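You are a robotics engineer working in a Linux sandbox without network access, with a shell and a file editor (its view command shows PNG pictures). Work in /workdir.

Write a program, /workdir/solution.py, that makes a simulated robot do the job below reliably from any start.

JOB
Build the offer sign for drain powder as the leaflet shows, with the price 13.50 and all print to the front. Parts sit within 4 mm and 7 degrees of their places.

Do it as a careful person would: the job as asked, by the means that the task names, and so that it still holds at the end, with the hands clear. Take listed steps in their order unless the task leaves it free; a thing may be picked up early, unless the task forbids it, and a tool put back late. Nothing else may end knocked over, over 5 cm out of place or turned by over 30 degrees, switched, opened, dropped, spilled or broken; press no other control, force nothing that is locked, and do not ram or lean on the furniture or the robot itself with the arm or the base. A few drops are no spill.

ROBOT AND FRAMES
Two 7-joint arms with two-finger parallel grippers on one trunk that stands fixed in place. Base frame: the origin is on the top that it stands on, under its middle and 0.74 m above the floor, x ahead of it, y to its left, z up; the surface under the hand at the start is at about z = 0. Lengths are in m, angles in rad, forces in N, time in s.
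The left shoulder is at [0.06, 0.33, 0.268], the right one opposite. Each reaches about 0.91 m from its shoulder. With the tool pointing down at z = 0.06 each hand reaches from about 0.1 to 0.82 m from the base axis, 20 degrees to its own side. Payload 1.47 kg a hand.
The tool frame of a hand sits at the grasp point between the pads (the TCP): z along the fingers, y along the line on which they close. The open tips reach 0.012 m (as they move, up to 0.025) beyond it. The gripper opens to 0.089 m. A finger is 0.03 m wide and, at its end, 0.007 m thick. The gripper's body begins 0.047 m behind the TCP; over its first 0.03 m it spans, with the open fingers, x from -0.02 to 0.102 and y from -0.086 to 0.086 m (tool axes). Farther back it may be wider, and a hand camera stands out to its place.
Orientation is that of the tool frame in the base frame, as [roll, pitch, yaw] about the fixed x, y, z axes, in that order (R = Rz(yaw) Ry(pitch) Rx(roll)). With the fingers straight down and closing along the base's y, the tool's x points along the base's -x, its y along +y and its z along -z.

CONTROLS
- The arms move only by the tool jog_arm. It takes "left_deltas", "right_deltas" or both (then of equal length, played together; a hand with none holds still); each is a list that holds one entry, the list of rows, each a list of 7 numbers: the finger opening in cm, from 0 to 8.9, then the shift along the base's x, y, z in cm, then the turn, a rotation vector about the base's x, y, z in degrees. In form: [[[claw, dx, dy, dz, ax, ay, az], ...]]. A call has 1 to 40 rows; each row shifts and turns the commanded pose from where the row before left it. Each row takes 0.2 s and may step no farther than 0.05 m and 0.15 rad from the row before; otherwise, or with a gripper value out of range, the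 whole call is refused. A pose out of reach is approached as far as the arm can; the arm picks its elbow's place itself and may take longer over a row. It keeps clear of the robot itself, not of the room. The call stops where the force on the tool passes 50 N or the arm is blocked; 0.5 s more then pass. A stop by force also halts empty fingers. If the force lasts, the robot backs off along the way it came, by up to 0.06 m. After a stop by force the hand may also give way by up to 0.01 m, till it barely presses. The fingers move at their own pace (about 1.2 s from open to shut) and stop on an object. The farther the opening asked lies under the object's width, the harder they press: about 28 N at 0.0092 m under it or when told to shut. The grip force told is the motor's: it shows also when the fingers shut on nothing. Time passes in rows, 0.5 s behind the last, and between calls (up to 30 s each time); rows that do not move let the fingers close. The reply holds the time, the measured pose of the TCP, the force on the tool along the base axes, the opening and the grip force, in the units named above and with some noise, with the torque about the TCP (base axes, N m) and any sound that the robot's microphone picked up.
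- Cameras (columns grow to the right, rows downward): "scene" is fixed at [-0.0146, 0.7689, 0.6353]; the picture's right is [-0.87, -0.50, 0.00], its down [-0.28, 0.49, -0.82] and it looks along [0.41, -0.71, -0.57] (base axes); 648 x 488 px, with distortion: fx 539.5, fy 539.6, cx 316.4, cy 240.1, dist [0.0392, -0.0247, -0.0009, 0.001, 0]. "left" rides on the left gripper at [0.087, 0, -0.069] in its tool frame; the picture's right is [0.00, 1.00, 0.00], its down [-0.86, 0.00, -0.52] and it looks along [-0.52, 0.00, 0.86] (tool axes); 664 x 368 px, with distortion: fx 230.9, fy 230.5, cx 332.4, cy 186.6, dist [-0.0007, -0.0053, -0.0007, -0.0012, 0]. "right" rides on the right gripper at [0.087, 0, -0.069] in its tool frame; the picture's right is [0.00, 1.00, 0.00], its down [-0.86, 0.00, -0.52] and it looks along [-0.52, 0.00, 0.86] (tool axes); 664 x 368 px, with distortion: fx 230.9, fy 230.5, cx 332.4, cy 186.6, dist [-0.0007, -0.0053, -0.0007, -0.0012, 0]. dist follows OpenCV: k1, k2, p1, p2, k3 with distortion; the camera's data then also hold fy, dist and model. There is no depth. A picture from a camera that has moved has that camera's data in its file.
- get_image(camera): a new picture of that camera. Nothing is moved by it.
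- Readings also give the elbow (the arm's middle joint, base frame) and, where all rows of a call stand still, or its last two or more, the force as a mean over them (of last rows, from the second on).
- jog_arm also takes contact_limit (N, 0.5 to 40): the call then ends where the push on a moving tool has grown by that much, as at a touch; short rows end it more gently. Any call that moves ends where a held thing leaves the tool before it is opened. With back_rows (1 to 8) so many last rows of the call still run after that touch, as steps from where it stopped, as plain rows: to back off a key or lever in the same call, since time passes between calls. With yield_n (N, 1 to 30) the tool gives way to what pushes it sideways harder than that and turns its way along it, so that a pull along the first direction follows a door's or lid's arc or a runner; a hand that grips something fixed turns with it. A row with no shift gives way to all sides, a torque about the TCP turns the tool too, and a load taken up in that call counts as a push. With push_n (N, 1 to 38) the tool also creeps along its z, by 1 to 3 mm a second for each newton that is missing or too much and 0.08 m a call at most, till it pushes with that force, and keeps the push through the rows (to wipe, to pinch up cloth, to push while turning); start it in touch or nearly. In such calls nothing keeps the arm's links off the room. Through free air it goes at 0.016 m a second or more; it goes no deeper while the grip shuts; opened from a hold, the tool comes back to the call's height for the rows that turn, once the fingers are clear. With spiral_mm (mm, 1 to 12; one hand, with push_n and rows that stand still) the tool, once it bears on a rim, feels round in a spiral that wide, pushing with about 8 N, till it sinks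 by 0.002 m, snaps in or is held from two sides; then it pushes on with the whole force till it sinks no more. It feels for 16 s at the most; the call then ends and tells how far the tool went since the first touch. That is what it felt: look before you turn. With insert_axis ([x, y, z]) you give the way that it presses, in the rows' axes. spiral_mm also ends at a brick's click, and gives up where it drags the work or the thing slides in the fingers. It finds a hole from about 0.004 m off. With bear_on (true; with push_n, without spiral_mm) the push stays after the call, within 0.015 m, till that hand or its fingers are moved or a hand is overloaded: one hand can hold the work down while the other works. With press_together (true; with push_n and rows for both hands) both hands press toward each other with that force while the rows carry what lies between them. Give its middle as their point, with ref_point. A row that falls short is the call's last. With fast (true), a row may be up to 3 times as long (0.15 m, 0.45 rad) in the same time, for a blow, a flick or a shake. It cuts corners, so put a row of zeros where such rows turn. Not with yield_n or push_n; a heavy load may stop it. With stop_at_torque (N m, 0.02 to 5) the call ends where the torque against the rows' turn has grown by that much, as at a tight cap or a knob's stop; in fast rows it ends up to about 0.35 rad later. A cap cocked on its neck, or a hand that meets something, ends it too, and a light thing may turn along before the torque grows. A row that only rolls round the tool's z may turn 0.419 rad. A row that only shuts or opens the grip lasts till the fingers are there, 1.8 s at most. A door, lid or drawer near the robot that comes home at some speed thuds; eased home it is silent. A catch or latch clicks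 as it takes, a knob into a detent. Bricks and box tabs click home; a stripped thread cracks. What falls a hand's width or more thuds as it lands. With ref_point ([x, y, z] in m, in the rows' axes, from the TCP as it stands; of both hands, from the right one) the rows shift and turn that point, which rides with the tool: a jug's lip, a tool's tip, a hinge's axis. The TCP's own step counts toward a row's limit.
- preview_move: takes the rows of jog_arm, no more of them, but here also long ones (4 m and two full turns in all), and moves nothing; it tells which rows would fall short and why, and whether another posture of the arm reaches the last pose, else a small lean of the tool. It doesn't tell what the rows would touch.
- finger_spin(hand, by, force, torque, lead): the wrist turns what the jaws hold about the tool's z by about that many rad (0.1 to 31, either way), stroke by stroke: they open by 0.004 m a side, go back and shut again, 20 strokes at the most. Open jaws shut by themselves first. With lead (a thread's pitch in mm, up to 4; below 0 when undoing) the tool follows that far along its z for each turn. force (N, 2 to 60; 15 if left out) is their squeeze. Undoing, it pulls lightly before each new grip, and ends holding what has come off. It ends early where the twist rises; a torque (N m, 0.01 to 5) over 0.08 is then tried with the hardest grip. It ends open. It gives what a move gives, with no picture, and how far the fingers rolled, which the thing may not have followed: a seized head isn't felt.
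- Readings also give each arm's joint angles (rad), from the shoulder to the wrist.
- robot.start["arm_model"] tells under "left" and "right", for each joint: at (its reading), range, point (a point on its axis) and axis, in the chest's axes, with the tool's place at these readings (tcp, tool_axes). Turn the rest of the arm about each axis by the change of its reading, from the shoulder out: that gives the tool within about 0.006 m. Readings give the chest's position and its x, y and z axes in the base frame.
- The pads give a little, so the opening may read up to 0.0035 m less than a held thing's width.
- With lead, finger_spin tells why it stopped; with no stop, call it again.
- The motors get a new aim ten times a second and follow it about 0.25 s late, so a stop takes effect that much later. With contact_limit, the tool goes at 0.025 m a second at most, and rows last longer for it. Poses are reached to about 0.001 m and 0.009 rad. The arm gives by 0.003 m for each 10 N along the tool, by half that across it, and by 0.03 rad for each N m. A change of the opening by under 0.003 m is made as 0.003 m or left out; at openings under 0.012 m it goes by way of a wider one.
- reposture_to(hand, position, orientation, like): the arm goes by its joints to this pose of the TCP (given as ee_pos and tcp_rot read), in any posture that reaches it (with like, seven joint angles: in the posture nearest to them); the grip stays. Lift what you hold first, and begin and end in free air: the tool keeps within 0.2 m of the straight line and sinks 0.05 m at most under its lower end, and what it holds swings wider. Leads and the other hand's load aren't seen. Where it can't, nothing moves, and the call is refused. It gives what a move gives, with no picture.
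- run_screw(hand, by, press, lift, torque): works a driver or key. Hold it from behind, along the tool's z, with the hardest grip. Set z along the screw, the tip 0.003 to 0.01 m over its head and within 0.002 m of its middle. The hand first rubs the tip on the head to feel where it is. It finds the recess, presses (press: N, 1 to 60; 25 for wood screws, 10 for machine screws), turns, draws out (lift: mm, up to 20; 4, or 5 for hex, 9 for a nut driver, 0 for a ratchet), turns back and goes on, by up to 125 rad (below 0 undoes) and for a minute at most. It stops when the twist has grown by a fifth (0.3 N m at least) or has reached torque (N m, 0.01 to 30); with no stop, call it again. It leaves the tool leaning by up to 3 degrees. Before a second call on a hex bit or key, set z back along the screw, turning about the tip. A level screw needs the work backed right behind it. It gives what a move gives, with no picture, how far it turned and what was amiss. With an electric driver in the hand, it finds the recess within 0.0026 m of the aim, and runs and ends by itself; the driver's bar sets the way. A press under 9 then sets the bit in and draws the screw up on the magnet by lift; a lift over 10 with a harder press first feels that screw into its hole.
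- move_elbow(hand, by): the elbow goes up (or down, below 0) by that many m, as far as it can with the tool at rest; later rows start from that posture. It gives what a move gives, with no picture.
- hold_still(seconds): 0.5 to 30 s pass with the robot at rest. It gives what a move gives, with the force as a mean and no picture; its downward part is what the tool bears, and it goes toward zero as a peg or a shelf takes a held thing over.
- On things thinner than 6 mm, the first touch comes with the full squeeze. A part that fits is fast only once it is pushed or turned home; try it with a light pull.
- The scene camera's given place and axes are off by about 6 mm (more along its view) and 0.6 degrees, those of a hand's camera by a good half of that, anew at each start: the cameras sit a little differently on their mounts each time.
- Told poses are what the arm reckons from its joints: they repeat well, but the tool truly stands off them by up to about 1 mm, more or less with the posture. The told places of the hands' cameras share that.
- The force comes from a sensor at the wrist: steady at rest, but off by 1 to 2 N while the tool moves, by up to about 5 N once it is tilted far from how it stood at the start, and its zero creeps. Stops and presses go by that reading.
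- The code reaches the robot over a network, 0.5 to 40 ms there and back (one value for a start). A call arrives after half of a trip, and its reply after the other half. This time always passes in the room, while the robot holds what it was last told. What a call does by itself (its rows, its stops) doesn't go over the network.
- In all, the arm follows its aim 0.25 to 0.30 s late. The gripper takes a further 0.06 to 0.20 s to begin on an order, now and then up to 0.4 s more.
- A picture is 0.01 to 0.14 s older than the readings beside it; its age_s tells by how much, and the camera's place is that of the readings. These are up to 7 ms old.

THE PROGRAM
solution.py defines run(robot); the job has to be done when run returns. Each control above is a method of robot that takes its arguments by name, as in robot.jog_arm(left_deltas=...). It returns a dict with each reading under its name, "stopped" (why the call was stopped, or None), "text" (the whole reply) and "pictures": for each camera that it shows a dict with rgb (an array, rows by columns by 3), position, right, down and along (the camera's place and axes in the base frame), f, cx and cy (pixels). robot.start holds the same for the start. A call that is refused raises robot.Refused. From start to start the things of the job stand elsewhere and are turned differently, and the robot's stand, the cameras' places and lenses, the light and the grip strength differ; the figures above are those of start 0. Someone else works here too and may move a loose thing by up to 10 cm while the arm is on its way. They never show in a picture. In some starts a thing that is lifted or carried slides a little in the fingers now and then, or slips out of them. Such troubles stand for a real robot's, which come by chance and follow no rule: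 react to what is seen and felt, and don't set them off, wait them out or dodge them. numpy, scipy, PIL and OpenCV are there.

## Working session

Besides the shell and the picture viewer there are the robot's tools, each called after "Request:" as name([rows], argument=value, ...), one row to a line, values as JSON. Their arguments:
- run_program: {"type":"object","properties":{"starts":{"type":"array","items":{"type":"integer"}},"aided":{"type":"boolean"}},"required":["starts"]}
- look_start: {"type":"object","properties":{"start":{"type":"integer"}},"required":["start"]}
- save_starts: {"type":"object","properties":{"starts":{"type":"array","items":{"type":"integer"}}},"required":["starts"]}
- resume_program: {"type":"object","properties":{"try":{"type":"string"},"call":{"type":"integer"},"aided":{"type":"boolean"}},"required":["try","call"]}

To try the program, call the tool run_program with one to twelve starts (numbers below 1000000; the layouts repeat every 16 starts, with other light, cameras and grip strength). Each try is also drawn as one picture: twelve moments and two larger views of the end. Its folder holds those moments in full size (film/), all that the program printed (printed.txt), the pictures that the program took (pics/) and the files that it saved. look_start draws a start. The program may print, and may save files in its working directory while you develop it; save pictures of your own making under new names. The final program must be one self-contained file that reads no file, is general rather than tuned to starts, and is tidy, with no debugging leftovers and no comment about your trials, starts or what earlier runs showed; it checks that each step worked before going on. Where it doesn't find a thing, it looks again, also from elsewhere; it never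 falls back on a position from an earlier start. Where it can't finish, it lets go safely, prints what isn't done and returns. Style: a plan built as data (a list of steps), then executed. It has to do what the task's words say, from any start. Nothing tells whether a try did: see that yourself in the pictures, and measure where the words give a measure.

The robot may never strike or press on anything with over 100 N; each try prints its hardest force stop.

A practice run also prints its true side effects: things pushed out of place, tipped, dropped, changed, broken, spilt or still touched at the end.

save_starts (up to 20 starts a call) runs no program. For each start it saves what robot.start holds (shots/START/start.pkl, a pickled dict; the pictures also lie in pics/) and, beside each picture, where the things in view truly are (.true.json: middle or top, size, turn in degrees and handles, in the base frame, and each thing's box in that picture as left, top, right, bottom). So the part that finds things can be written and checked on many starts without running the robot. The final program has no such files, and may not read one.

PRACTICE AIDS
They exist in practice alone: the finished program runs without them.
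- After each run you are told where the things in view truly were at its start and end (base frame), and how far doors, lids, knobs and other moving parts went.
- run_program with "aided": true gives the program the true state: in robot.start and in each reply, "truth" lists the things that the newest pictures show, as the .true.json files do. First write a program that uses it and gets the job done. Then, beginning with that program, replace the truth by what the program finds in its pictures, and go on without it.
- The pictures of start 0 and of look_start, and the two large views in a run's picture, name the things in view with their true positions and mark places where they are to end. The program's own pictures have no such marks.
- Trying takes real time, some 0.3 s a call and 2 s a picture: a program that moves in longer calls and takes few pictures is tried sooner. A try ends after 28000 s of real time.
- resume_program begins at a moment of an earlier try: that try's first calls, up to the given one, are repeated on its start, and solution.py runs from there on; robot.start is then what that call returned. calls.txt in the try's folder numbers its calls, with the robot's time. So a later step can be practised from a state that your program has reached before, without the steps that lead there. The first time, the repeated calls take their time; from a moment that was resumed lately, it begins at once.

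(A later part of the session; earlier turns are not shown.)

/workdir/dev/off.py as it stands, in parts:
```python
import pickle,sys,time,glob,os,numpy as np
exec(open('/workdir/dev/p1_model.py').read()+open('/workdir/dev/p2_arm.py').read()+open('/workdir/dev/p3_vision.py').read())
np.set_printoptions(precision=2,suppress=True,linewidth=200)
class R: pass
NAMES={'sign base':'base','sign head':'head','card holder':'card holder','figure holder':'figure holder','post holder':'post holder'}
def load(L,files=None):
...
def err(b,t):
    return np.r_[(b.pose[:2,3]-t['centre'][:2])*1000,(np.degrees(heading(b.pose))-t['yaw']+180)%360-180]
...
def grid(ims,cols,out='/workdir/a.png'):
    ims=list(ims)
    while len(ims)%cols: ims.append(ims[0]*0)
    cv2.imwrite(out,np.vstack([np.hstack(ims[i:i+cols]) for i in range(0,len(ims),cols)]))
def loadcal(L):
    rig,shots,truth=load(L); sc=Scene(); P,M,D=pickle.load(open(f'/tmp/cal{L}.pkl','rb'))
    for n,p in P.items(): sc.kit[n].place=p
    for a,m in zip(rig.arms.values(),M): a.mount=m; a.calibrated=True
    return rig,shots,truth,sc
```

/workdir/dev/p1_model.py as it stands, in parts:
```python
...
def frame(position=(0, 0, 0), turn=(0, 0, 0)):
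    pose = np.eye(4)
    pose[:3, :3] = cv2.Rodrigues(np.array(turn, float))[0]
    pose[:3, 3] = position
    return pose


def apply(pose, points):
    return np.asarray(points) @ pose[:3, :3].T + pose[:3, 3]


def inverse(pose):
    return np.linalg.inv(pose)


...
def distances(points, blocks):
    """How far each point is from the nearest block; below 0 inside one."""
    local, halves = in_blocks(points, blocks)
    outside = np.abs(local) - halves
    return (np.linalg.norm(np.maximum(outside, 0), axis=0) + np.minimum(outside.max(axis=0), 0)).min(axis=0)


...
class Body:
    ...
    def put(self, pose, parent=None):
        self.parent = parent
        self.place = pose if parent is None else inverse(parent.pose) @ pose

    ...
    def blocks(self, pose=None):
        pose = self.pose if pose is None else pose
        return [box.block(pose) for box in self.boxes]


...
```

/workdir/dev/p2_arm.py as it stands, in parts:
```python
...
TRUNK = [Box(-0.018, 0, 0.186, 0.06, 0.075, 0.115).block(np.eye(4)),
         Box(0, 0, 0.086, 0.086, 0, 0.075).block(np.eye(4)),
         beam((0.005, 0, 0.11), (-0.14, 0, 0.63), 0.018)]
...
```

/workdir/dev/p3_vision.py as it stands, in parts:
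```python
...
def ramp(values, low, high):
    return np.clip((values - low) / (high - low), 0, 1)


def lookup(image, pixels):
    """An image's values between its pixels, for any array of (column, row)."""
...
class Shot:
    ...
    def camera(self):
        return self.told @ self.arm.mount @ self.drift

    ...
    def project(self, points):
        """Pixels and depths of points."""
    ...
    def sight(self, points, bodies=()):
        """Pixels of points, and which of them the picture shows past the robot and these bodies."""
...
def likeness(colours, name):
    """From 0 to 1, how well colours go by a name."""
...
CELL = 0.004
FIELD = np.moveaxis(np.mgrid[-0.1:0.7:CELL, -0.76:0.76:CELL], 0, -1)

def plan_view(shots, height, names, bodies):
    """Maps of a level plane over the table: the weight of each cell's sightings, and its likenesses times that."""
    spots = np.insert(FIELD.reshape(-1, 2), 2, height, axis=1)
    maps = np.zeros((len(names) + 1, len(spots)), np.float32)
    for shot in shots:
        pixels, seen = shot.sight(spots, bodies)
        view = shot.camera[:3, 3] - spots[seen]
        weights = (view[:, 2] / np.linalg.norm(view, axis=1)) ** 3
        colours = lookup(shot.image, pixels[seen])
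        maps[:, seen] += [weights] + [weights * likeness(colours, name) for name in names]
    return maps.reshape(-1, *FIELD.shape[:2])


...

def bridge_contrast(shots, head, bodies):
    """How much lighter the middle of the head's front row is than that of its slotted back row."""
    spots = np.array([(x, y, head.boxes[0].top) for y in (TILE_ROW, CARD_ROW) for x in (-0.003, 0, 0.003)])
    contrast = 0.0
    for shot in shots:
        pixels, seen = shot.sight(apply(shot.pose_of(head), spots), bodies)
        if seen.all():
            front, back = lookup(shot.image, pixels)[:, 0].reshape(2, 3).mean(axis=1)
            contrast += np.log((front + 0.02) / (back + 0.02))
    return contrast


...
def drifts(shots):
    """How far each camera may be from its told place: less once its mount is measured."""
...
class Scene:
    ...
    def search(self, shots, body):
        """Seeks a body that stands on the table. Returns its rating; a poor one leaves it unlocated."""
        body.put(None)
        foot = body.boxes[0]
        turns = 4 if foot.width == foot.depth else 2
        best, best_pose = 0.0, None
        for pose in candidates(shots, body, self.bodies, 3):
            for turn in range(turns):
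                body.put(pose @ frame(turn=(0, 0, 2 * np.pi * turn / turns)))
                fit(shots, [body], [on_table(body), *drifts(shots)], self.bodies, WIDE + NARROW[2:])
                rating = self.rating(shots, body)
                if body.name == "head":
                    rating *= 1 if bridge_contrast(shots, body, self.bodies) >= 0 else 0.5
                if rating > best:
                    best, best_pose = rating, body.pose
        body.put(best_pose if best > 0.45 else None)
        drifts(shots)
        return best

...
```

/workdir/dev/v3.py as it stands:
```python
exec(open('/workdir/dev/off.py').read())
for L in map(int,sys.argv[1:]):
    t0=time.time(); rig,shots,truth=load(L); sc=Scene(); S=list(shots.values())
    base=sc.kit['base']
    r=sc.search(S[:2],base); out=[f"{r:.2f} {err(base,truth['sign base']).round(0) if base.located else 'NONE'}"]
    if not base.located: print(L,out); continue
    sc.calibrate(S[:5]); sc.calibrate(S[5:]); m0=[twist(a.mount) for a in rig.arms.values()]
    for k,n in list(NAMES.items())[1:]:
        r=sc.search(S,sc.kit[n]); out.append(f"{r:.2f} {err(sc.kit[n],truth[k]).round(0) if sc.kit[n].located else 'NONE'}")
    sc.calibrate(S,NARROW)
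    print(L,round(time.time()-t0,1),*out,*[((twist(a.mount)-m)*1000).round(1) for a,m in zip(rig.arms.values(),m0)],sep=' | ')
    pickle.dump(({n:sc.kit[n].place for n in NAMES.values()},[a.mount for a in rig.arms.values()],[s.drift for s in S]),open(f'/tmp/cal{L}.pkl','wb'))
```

View /workdir/a.png

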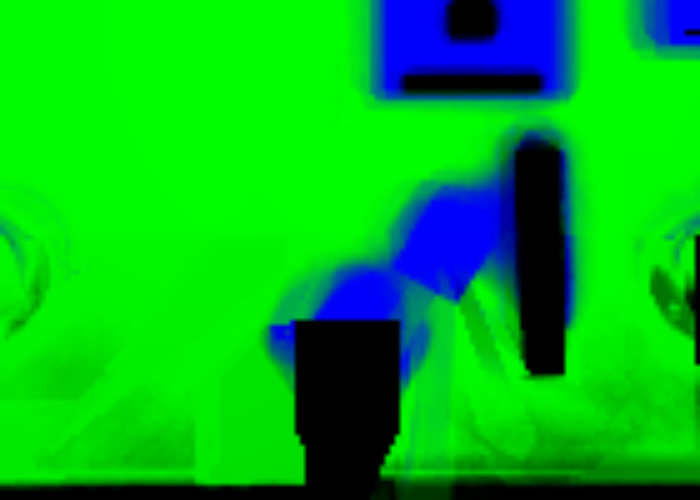

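```bash
cd /workdir && python3 - <<'EOF'
s=open('dev/p3_vision.py').read()
a=s.index('def plan_view'); b=s.index('def bridge_contrast')
s=s[:a]+'''def plan_view(shots, height, colour, bodies):
    """Maps of a level plane: how well each cell is seen, and that times a colour, bare table and sharp steps."""
    spots = np.insert(FIELD.reshape(-1, 2), 2, height, axis=1)
    maps = np.zeros((4, len(spots)), np.float32)
    for shot in shots:
        pixels, seen = shot.sight(spots, bodies)
        view = shot.camera[:3, 3] - spots[seen]
        weights = (view[:, 2] / np.linalg.norm(view, axis=1)) ** 3
        colours = lookup(shot.image, pixels)
        green = np.log(colours[:, 1] + 0.05).reshape(FIELD.shape[:2])
        steps = ramp(np.hypot(*np.gradient(green)).ravel()[seen], 0.07, 0.25)
        maps[:, seen] += weights * [np.ones(len(view)), likeness(colours[seen], colour),
                                    likeness(colours[seen], "table"), steps]
    taken = [TRUNK[1]] + [body.blocks()[0] for body in bodies if body.parent is None]
    maps[:, distances(spots * (1, 1, 0) + (0, 0, 0.01), taken) < 0.012] = 0
    return maps.reshape(-1, *FIELD.shape[:2])


def candidates(shots, body, bodies, count):
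    """The poses, up to a half turn, where the table shows the most of a patch like the body's foot."""
    foot = body.boxes[0]
    weight, coloured, bare, steps = plan_view(shots, foot.top, foot.colour, bodies)
    yaws = np.radians(np.arange(0, 180, 5))
    span = int(np.hypot(foot.width, foot.depth) / 2 / CELL) + 6
    dx, dy = np.mgrid[-span:span + 1, -span:span + 1] * CELL
    scores = np.ones((len(yaws), *weight.shape), np.float32)
    for score, yaw in zip(scores, yaws):
        outside = np.maximum(np.abs(dx * np.cos(yaw) + dy * np.sin(yaw)) - foot.width / 2,
                             np.abs(dy * np.cos(yaw) - dx * np.sin(yaw)) - foot.depth / 2)
        for region, wanted, power in [(outside < 0, 0.3 * coloured + 0.7 * (weight - bare), 3),
                                      ((outside > 0) & (outside < 0.014), bare, 1),
                                      (np.abs(outside) < 0.7 * CELL, steps, 1)]:
            kernel = np.float32(region / region.sum())
            score *= (cv2.filter2D(wanted, -1, kernel) / (cv2.filter2D(weight, -1, kernel) + 0.04)) ** power
    poses, least = [], max(0.02, 0.3 * scores.max())
    for _ in range(count):
        turn, row, column = np.unravel_index(scores.argmax(), scores.shape)
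        if scores[turn, row, column] > least:
            poses.append(frame((*FIELD[row, column], 0), (0, 0, yaws[turn])))
        scores[:, np.linalg.norm(FIELD - FIELD[row, column], axis=2) < 0.02] = 0
    return poses


'''+s[b:]
s=s.replace('''                if rating > best:
                    best, best_pose = rating, body.pose
''','''                if rating > best:
                    best, best_pose = rating, body.pose
            if best > 0.65:
                break
''').replace('candidates(shots, body, self.bodies, 3)','candidates(shots, body, self.bodies, 6)')
open('dev/p3_vision.py','w').write(s)
EOF
cat > dev/v4.py <<'EOF'
exec(open('/workdir/dev/off.py').read())
for L in map(int,sys.argv[1:]):
  out=[]
  for k,n in NAMES.items():
    rig,shots,truth,sc=loadcal(L); S=list(shots.values()); b=sc.kit[n]
    for m in list(NAMES.values())[list(NAMES).index(k):]: sc.kit[m].put(None)
    C=candidates(S,b,sc.bodies,6); E=[]
    for p in C:
        b.put(p); e=err(b,truth[k]); q=90 if n=='post holder' else 180; E.append([np.hypot(*e[:2]),(e[2]+q/2)%q-q/2])
    j=np.argmin([e[0] for e in E]); out.append(f'{j}/{len(C)} {E[j][0]:.0f}mm {E[j][1]:.0f}')
  print(L,*out,sep=' | ')
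EOF
export OMP_NUM_THREADS=1; python3 dev/v4.py 0 1 2 3 4 5 6 7 > /tmp/o1 & python3 dev/v4.py 8 9 10 11 12 13 14 15 > /tmp/o2; wait; cat /tmp/o1 /tmp/o2
```

```text
0 | 0/6 2mm 0 | 0/6 1mm 3 | 0/6 4mm 0 | 0/6 3mm 3 | 0/4 2mm 2
1 | 0/6 0mm 0 | 0/5 1mm 2 | 0/6 0mm 2 | 0/6 6mm 0 | 0/3 1mm -1
2 | 0/6 2mm 0 | 0/6 1mm -2 | 0/6 4mm 2 | 0/6 4mm 1 | 0/6 2mm 0
3 | 0/5 0mm 0 | 0/6 1mm 1 | 0/6 2mm 1 | 0/6 4mm 3 | 0/4 2mm -2
4 | 0/6 0mm 0 | 0/5 4mm 0 | 0/6 8mm -1 | 3/6 9mm 4 | 0/2 2mm -2
5 | 0/6 2mm 0 | 0/6 0mm 2 | 0/6 3mm -2 | 0/6 7mm 2 | 0/3 1mm -1
6 | 0/5 3mm 0 | 0/6 4mm -1 | 0/6 4mm -3 | 0/6 3mm 0 | 0/4 3mm -1
7 | 0/6 3mm 0 | 0/6 4mm -2 | 0/6 6mm -2 | 0/6 4mm -2 | 0/4 0mm 2
8 | 0/6 2mm 0 | 0/6 1mm -1 | 0/6 1mm 1 | 0/6 3mm -2 | 0/3 1mm 2
9 | 0/6 0mm 0 | 0/6 1mm -3 | 0/6 6mm 1 | 0/6 4mm -2 | 0/4 3mm 2
10 | 0/6 0mm 0 | 0/4 1mm 0 | 0/6 8mm -4 | 0/6 8mm 2 | 0/2 2mm 2
11 | 0/6 3mm 0 | 0/6 3mm -1 | 0/6 3mm -2 | 0/6 2mm 0 | 0/5 5mm 9
12 | 0/6 0mm 0 | 0/6 1mm -1 | 0/6 5mm -4 | 2/6 10mm 2 | 0/2 1mm -1
13 | 0/6 0mm 0 | 0/6 4mm 0 | 2/6 14mm 0 | 0/6 3mm 0 | 0/4 1mm 3
14 | 0/5 2mm 0 | 0/4 3mm -1 | 0/6 4mm -1 | 0/6 1mm 2 | 0/4 3mm 0
15 | 0/6 0mm 0 | 0/5 3mm 1 | 0/6 2mm 0 | 0/6 4mm -1 | 0/4 4mm -4
```

```bash
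cd /workdir && export OMP_NUM_THREADS=1; python3 dev/v3.py 0 1 2 3 4 5 6 7 > /tmp/o1 & python3 dev/v3.py 8 9 10 11 12 13 14 15 > /tmp/o2; wait; cd /workdir; cat /tmp/o1 /tmp/o2 | cut -d'|' -f1-7 | sed 's/  */ /g'
cat > dev/v5.py <<'EOF'
exec(open('/workdir/dev/off.py').read())
rows=[];acc=np.zeros((7,56,34))
zz,xx=np.mgrid[.0655:.01:-.001,-.0165:.017:.001]
for L in range(16):
    rig,shots,truth,sc=loadcal(L); S=list(shots.values()); B=sc.bodies; drifts(S)
    row=[]
    for k in range(7):
        t=sc.kit[f'tile {k}']; P=apply(t.pose,np.stack([xx,xx*0-.0025,zz],-1).reshape(-1,3)); tot=0;w=1e-9
        for s in S:
            v=apply(inverse(t.pose),s.camera[:3,3])-(0,0,.04); a=max(-v[1],0)/np.linalg.norm(v)**3
            px,seen=s.sight(P,B)
            if seen.reshape(56,34)[:40].mean()>.95 and a>0:
                c=lookup(s.image,px)[:,1]; tot=tot+a**2*c/np.percentile(c,90); w+=a**2
        im=(tot/w+np.zeros(56*34)).reshape(56,34); row.append(im); acc[k]+=im/16
    rows.append(np.hstack(row))
rows+= [np.hstack(list(acc))]*4
grid([cv2.resize(np.clip(r*230,0,255).astype(np.uint8),None,fx=2,fy=2) for r in rows],4)
EOF
python3 dev/v5.py
```

```text
0 | 9.2 | 0.76 [ 0. -1. -0.] | 0.87 [ 0. 1. -0.] | 0.86 [0. 2. 0.] | 0.63 [-2. -0. 1.] | 0.83 [-1. 0. 0.] 
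1 | 7.0 | 0.88 [ 3. -1. -0.] | 0.69 [ 1. 0. -0.] | 0.86 [-1. 1. 0.] | 0.85 [1. 0. 0.] | 0.76 [ 0. -0. -0.] 
2 | 7.2 | 0.80 [ 1. -0. 0.] | 0.82 [-0. 0. -0.] | 0.82 [0. 0. 1.] | 0.75 [ 0. -0. -0.] | 0.68 [ 1. 0. -0.] 
3 | 7.3 | 0.74 [ 1. -1. 0.] | 0.79 [ 1. -1. 0.] | 0.84 [1. 1. 0.] | 0.83 [-1. -1. 1.] | 0.76 [1. 0. 0.] 
4 | 7.1 | 0.87 [ 2. -3. -0.] | 0.75 [ 0. -1. 0.] | 0.85 [-0. -1. 0.] | 0.73 [-0. -2. -0.] | 0.80 [ 0. -1. -0.] 
5 | 8.3 | 0.88 [-1. -0. 0.] | 0.64 [1. 0. 0.] | 0.85 [ 0. 0. -0.] | 0.77 [ 1. -1. -0.] | 0.79 [ 0. -1. -0.] 
6 | 7.0 | 0.78 [ 2. -2. -0.] | 0.78 [ 1. -1. -0.] | 0.83 [ 2. -0. 0.] | 0.76 [-1. -1. 1.] | 0.82 [ 1. -2. -179.] 
7 | 7.0 | 0.79 [ 1. -2. -0.] | 0.79 [ 0. -0. -0.] | 0.82 [-0. 0. 0.] | 0.78 [-0. -1. 0.] | 0.86 [ 0. -1. -0.] 
8 | 7.4 | 0.81 [-1. -1. 0.] | 0.93 [-0. 1. -0.] | 0.86 [0. 2. 0.] | 0.79 [-1. 0. 0.] | 0.82 [ -0. -0. -180.] 
9 | 7.3 | 0.78 [-4. -2. 0.] | 0.84 [ 0. -0. -0.] | 0.85 [-1. 1. 0.] | 0.84 [-2. -1. -0.] | 0.81 [-0. -1. 0.] 
10 | 7.2 | 0.83 [ 2. -2. -1.] | 0.79 [-0. -1. -0.] | 0.84 [-1. -1. -0.] | 0.85 [-1. -2. -0.] | 0.75 [-1. -1. 1.] 
11 | 7.4 | 0.86 [-0. -0. 0.] | 0.78 [-0. 1. -0.] | 0.85 [-0. 1. -0.] | 0.78 [-1. 1. -0.] | 0.68 [ 0. -0. 180.] 
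12 | 7.0 | 0.82 [ 1. -0. 0.] | 0.75 [-0. 1. -0.] | 0.85 [-0. 1. -0.] | 0.82 [0. 0. 0.] | 0.77 [ 0. 0. -180.] 
13 | 7.2 | 0.73 [-2. 1. -0.] | 0.82 [ 1. 2. -0.] | 0.86 [-0. 1. -0.] | 0.83 [ 0. 0. -0.] | 0.82 [1. 0. 0.] 
14 | 6.8 | 0.85 [-3. -0. 0.] | 0.87 [-1. 1. -0.] | 0.80 [-0. 1. 0.] | 0.81 [-1. -0. 0.] | 0.76 [ 0. -0. 0.] 
15 | 7.1 | 0.82 [ 1. -2. 0.] | 0.82 [ 2. -0. -0.] | 0.85 [ 1. -1. 0.] | 0.81 [ 0. -0. 0.] | 0.83 [ 0. -2. -180.] 
```

View /workdir/a.png

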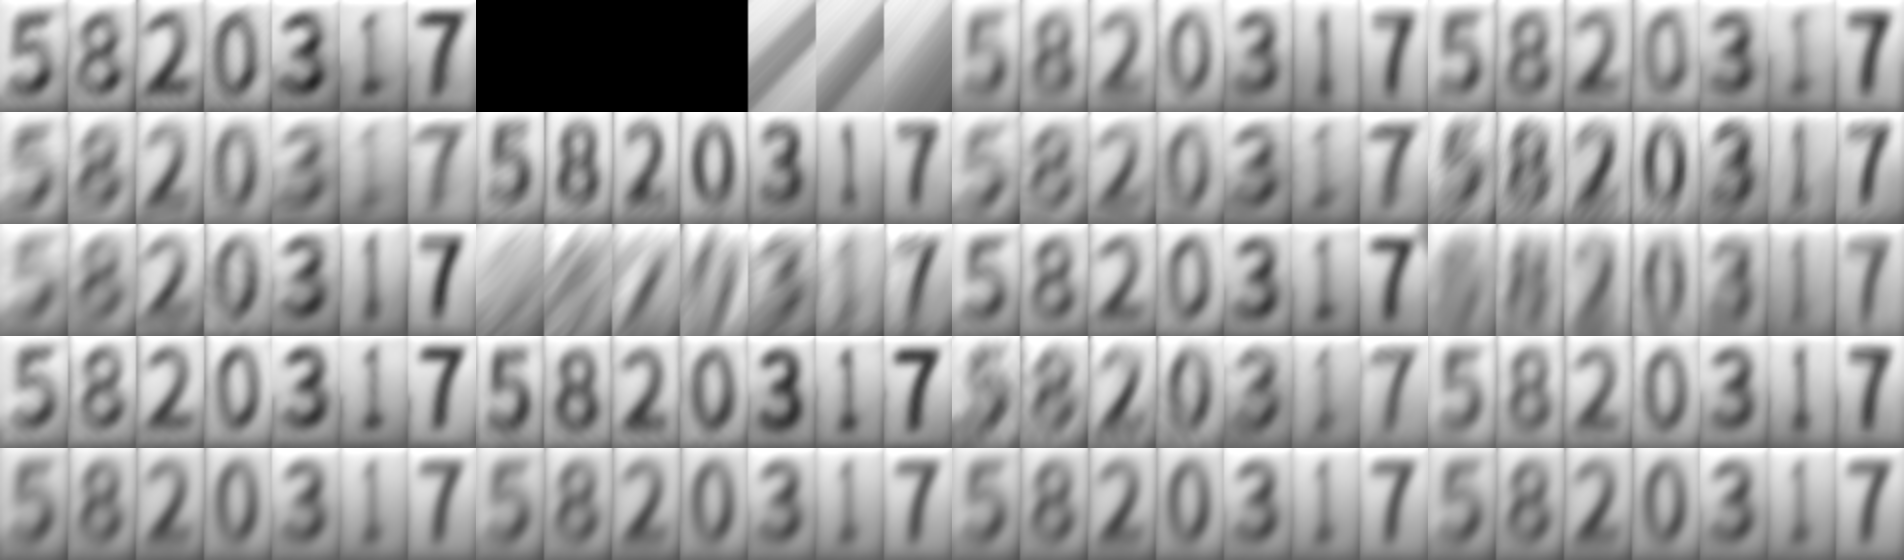

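```bash
cd /workdir && cat > dev/v5.py <<'EOF'
exec(open('/workdir/dev/off.py').read())
zz,xx=np.mgrid[.0615:.018:-.001,-.0115:.012:.001]; print(zz.shape)
acc=np.zeros((7,*zz.shape))
for L in (13,15,10,12,3,5):
    rig,shots,truth,sc=loadcal(L); S=list(shots.values()); B=sc.bodies; drifts(S)
    for k in range(7):
        t=sc.kit[f'tile {k}']; s=shots['left1']
        P=apply(t.pose,np.stack([xx,xx*0-.0025,zz],-1))
        c=lookup(s.lens['rgb'].astype(np.float32),s.project(P)[0])[...,1]
        acc[k]+=c/np.linspace(1,.62,len(c))[:,None]/np.percentile(c,90)/6
for r in range(11):
    line=''
    for k in range(7):
        a=cv2.resize(acc[k],(8,11),interpolation=cv2.INTER_AREA); a=(np.percentile(a,90)-a)/(np.percentile(a,90)-np.percentile(a,5))
        line+=''.join(' .:o#'[int(np.clip(v*5,0,4))] for v in a[r])+' | '
    print(line)
EOF
OMP_NUM_THREADS=1 python3 dev/v5.py; python3 -c "import cv2;print(cv2.__version__)"
```

```text
(44, 24)
 .:::::. |   .:::   | ..:o::.  |  .::::.  |   .::.   |   .o:    | .::::::. | 
 o####o  |  :##oo:  | .o###o:  |  :#o##:  |  o####:  |   :#:    | :######. | 
 ##o::.  |  ##..o#  | :o::o#o  | .##::#o  | .o:.:#o  |   :#o    | ...:o#o  | 
 ##:..   |  ##  o#  |  .  .##  | :#:  o#. |     .##  |   .#:    |    .##.  | 
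 ##oo:.  |  o#::#o  |     .#o  | :#:  :#. |    :##o  |    #:    |    :#o   | 
 :o::#o  |  o####:  |     o#:  | :#.  :#: |   :###:  |    o:    |    o#:   | 
    .o#. |  ##::#o  |    :#o   | :#:  :#. |   .::#o. |    o:    |   .##.   | 
     o#. | :#:  o#. |   :##.   | :#:  o#. |      o#. |    o:    |   .#o    | 
 :. :##. | :#: .##. |  :##o..  | .##..#o  | .:. .##. |   .#o    |   :#o    | 
.o:o##:  |  oooo#o  | .###oo:. |  :#ooo.  | .ooo##:  |   o##:   |   :#:    | 
 .:::.   |   .::.   | .oo::::  |   .::.   |  .:::.   |   :##.   |   .:.    | 
4.12.0
```

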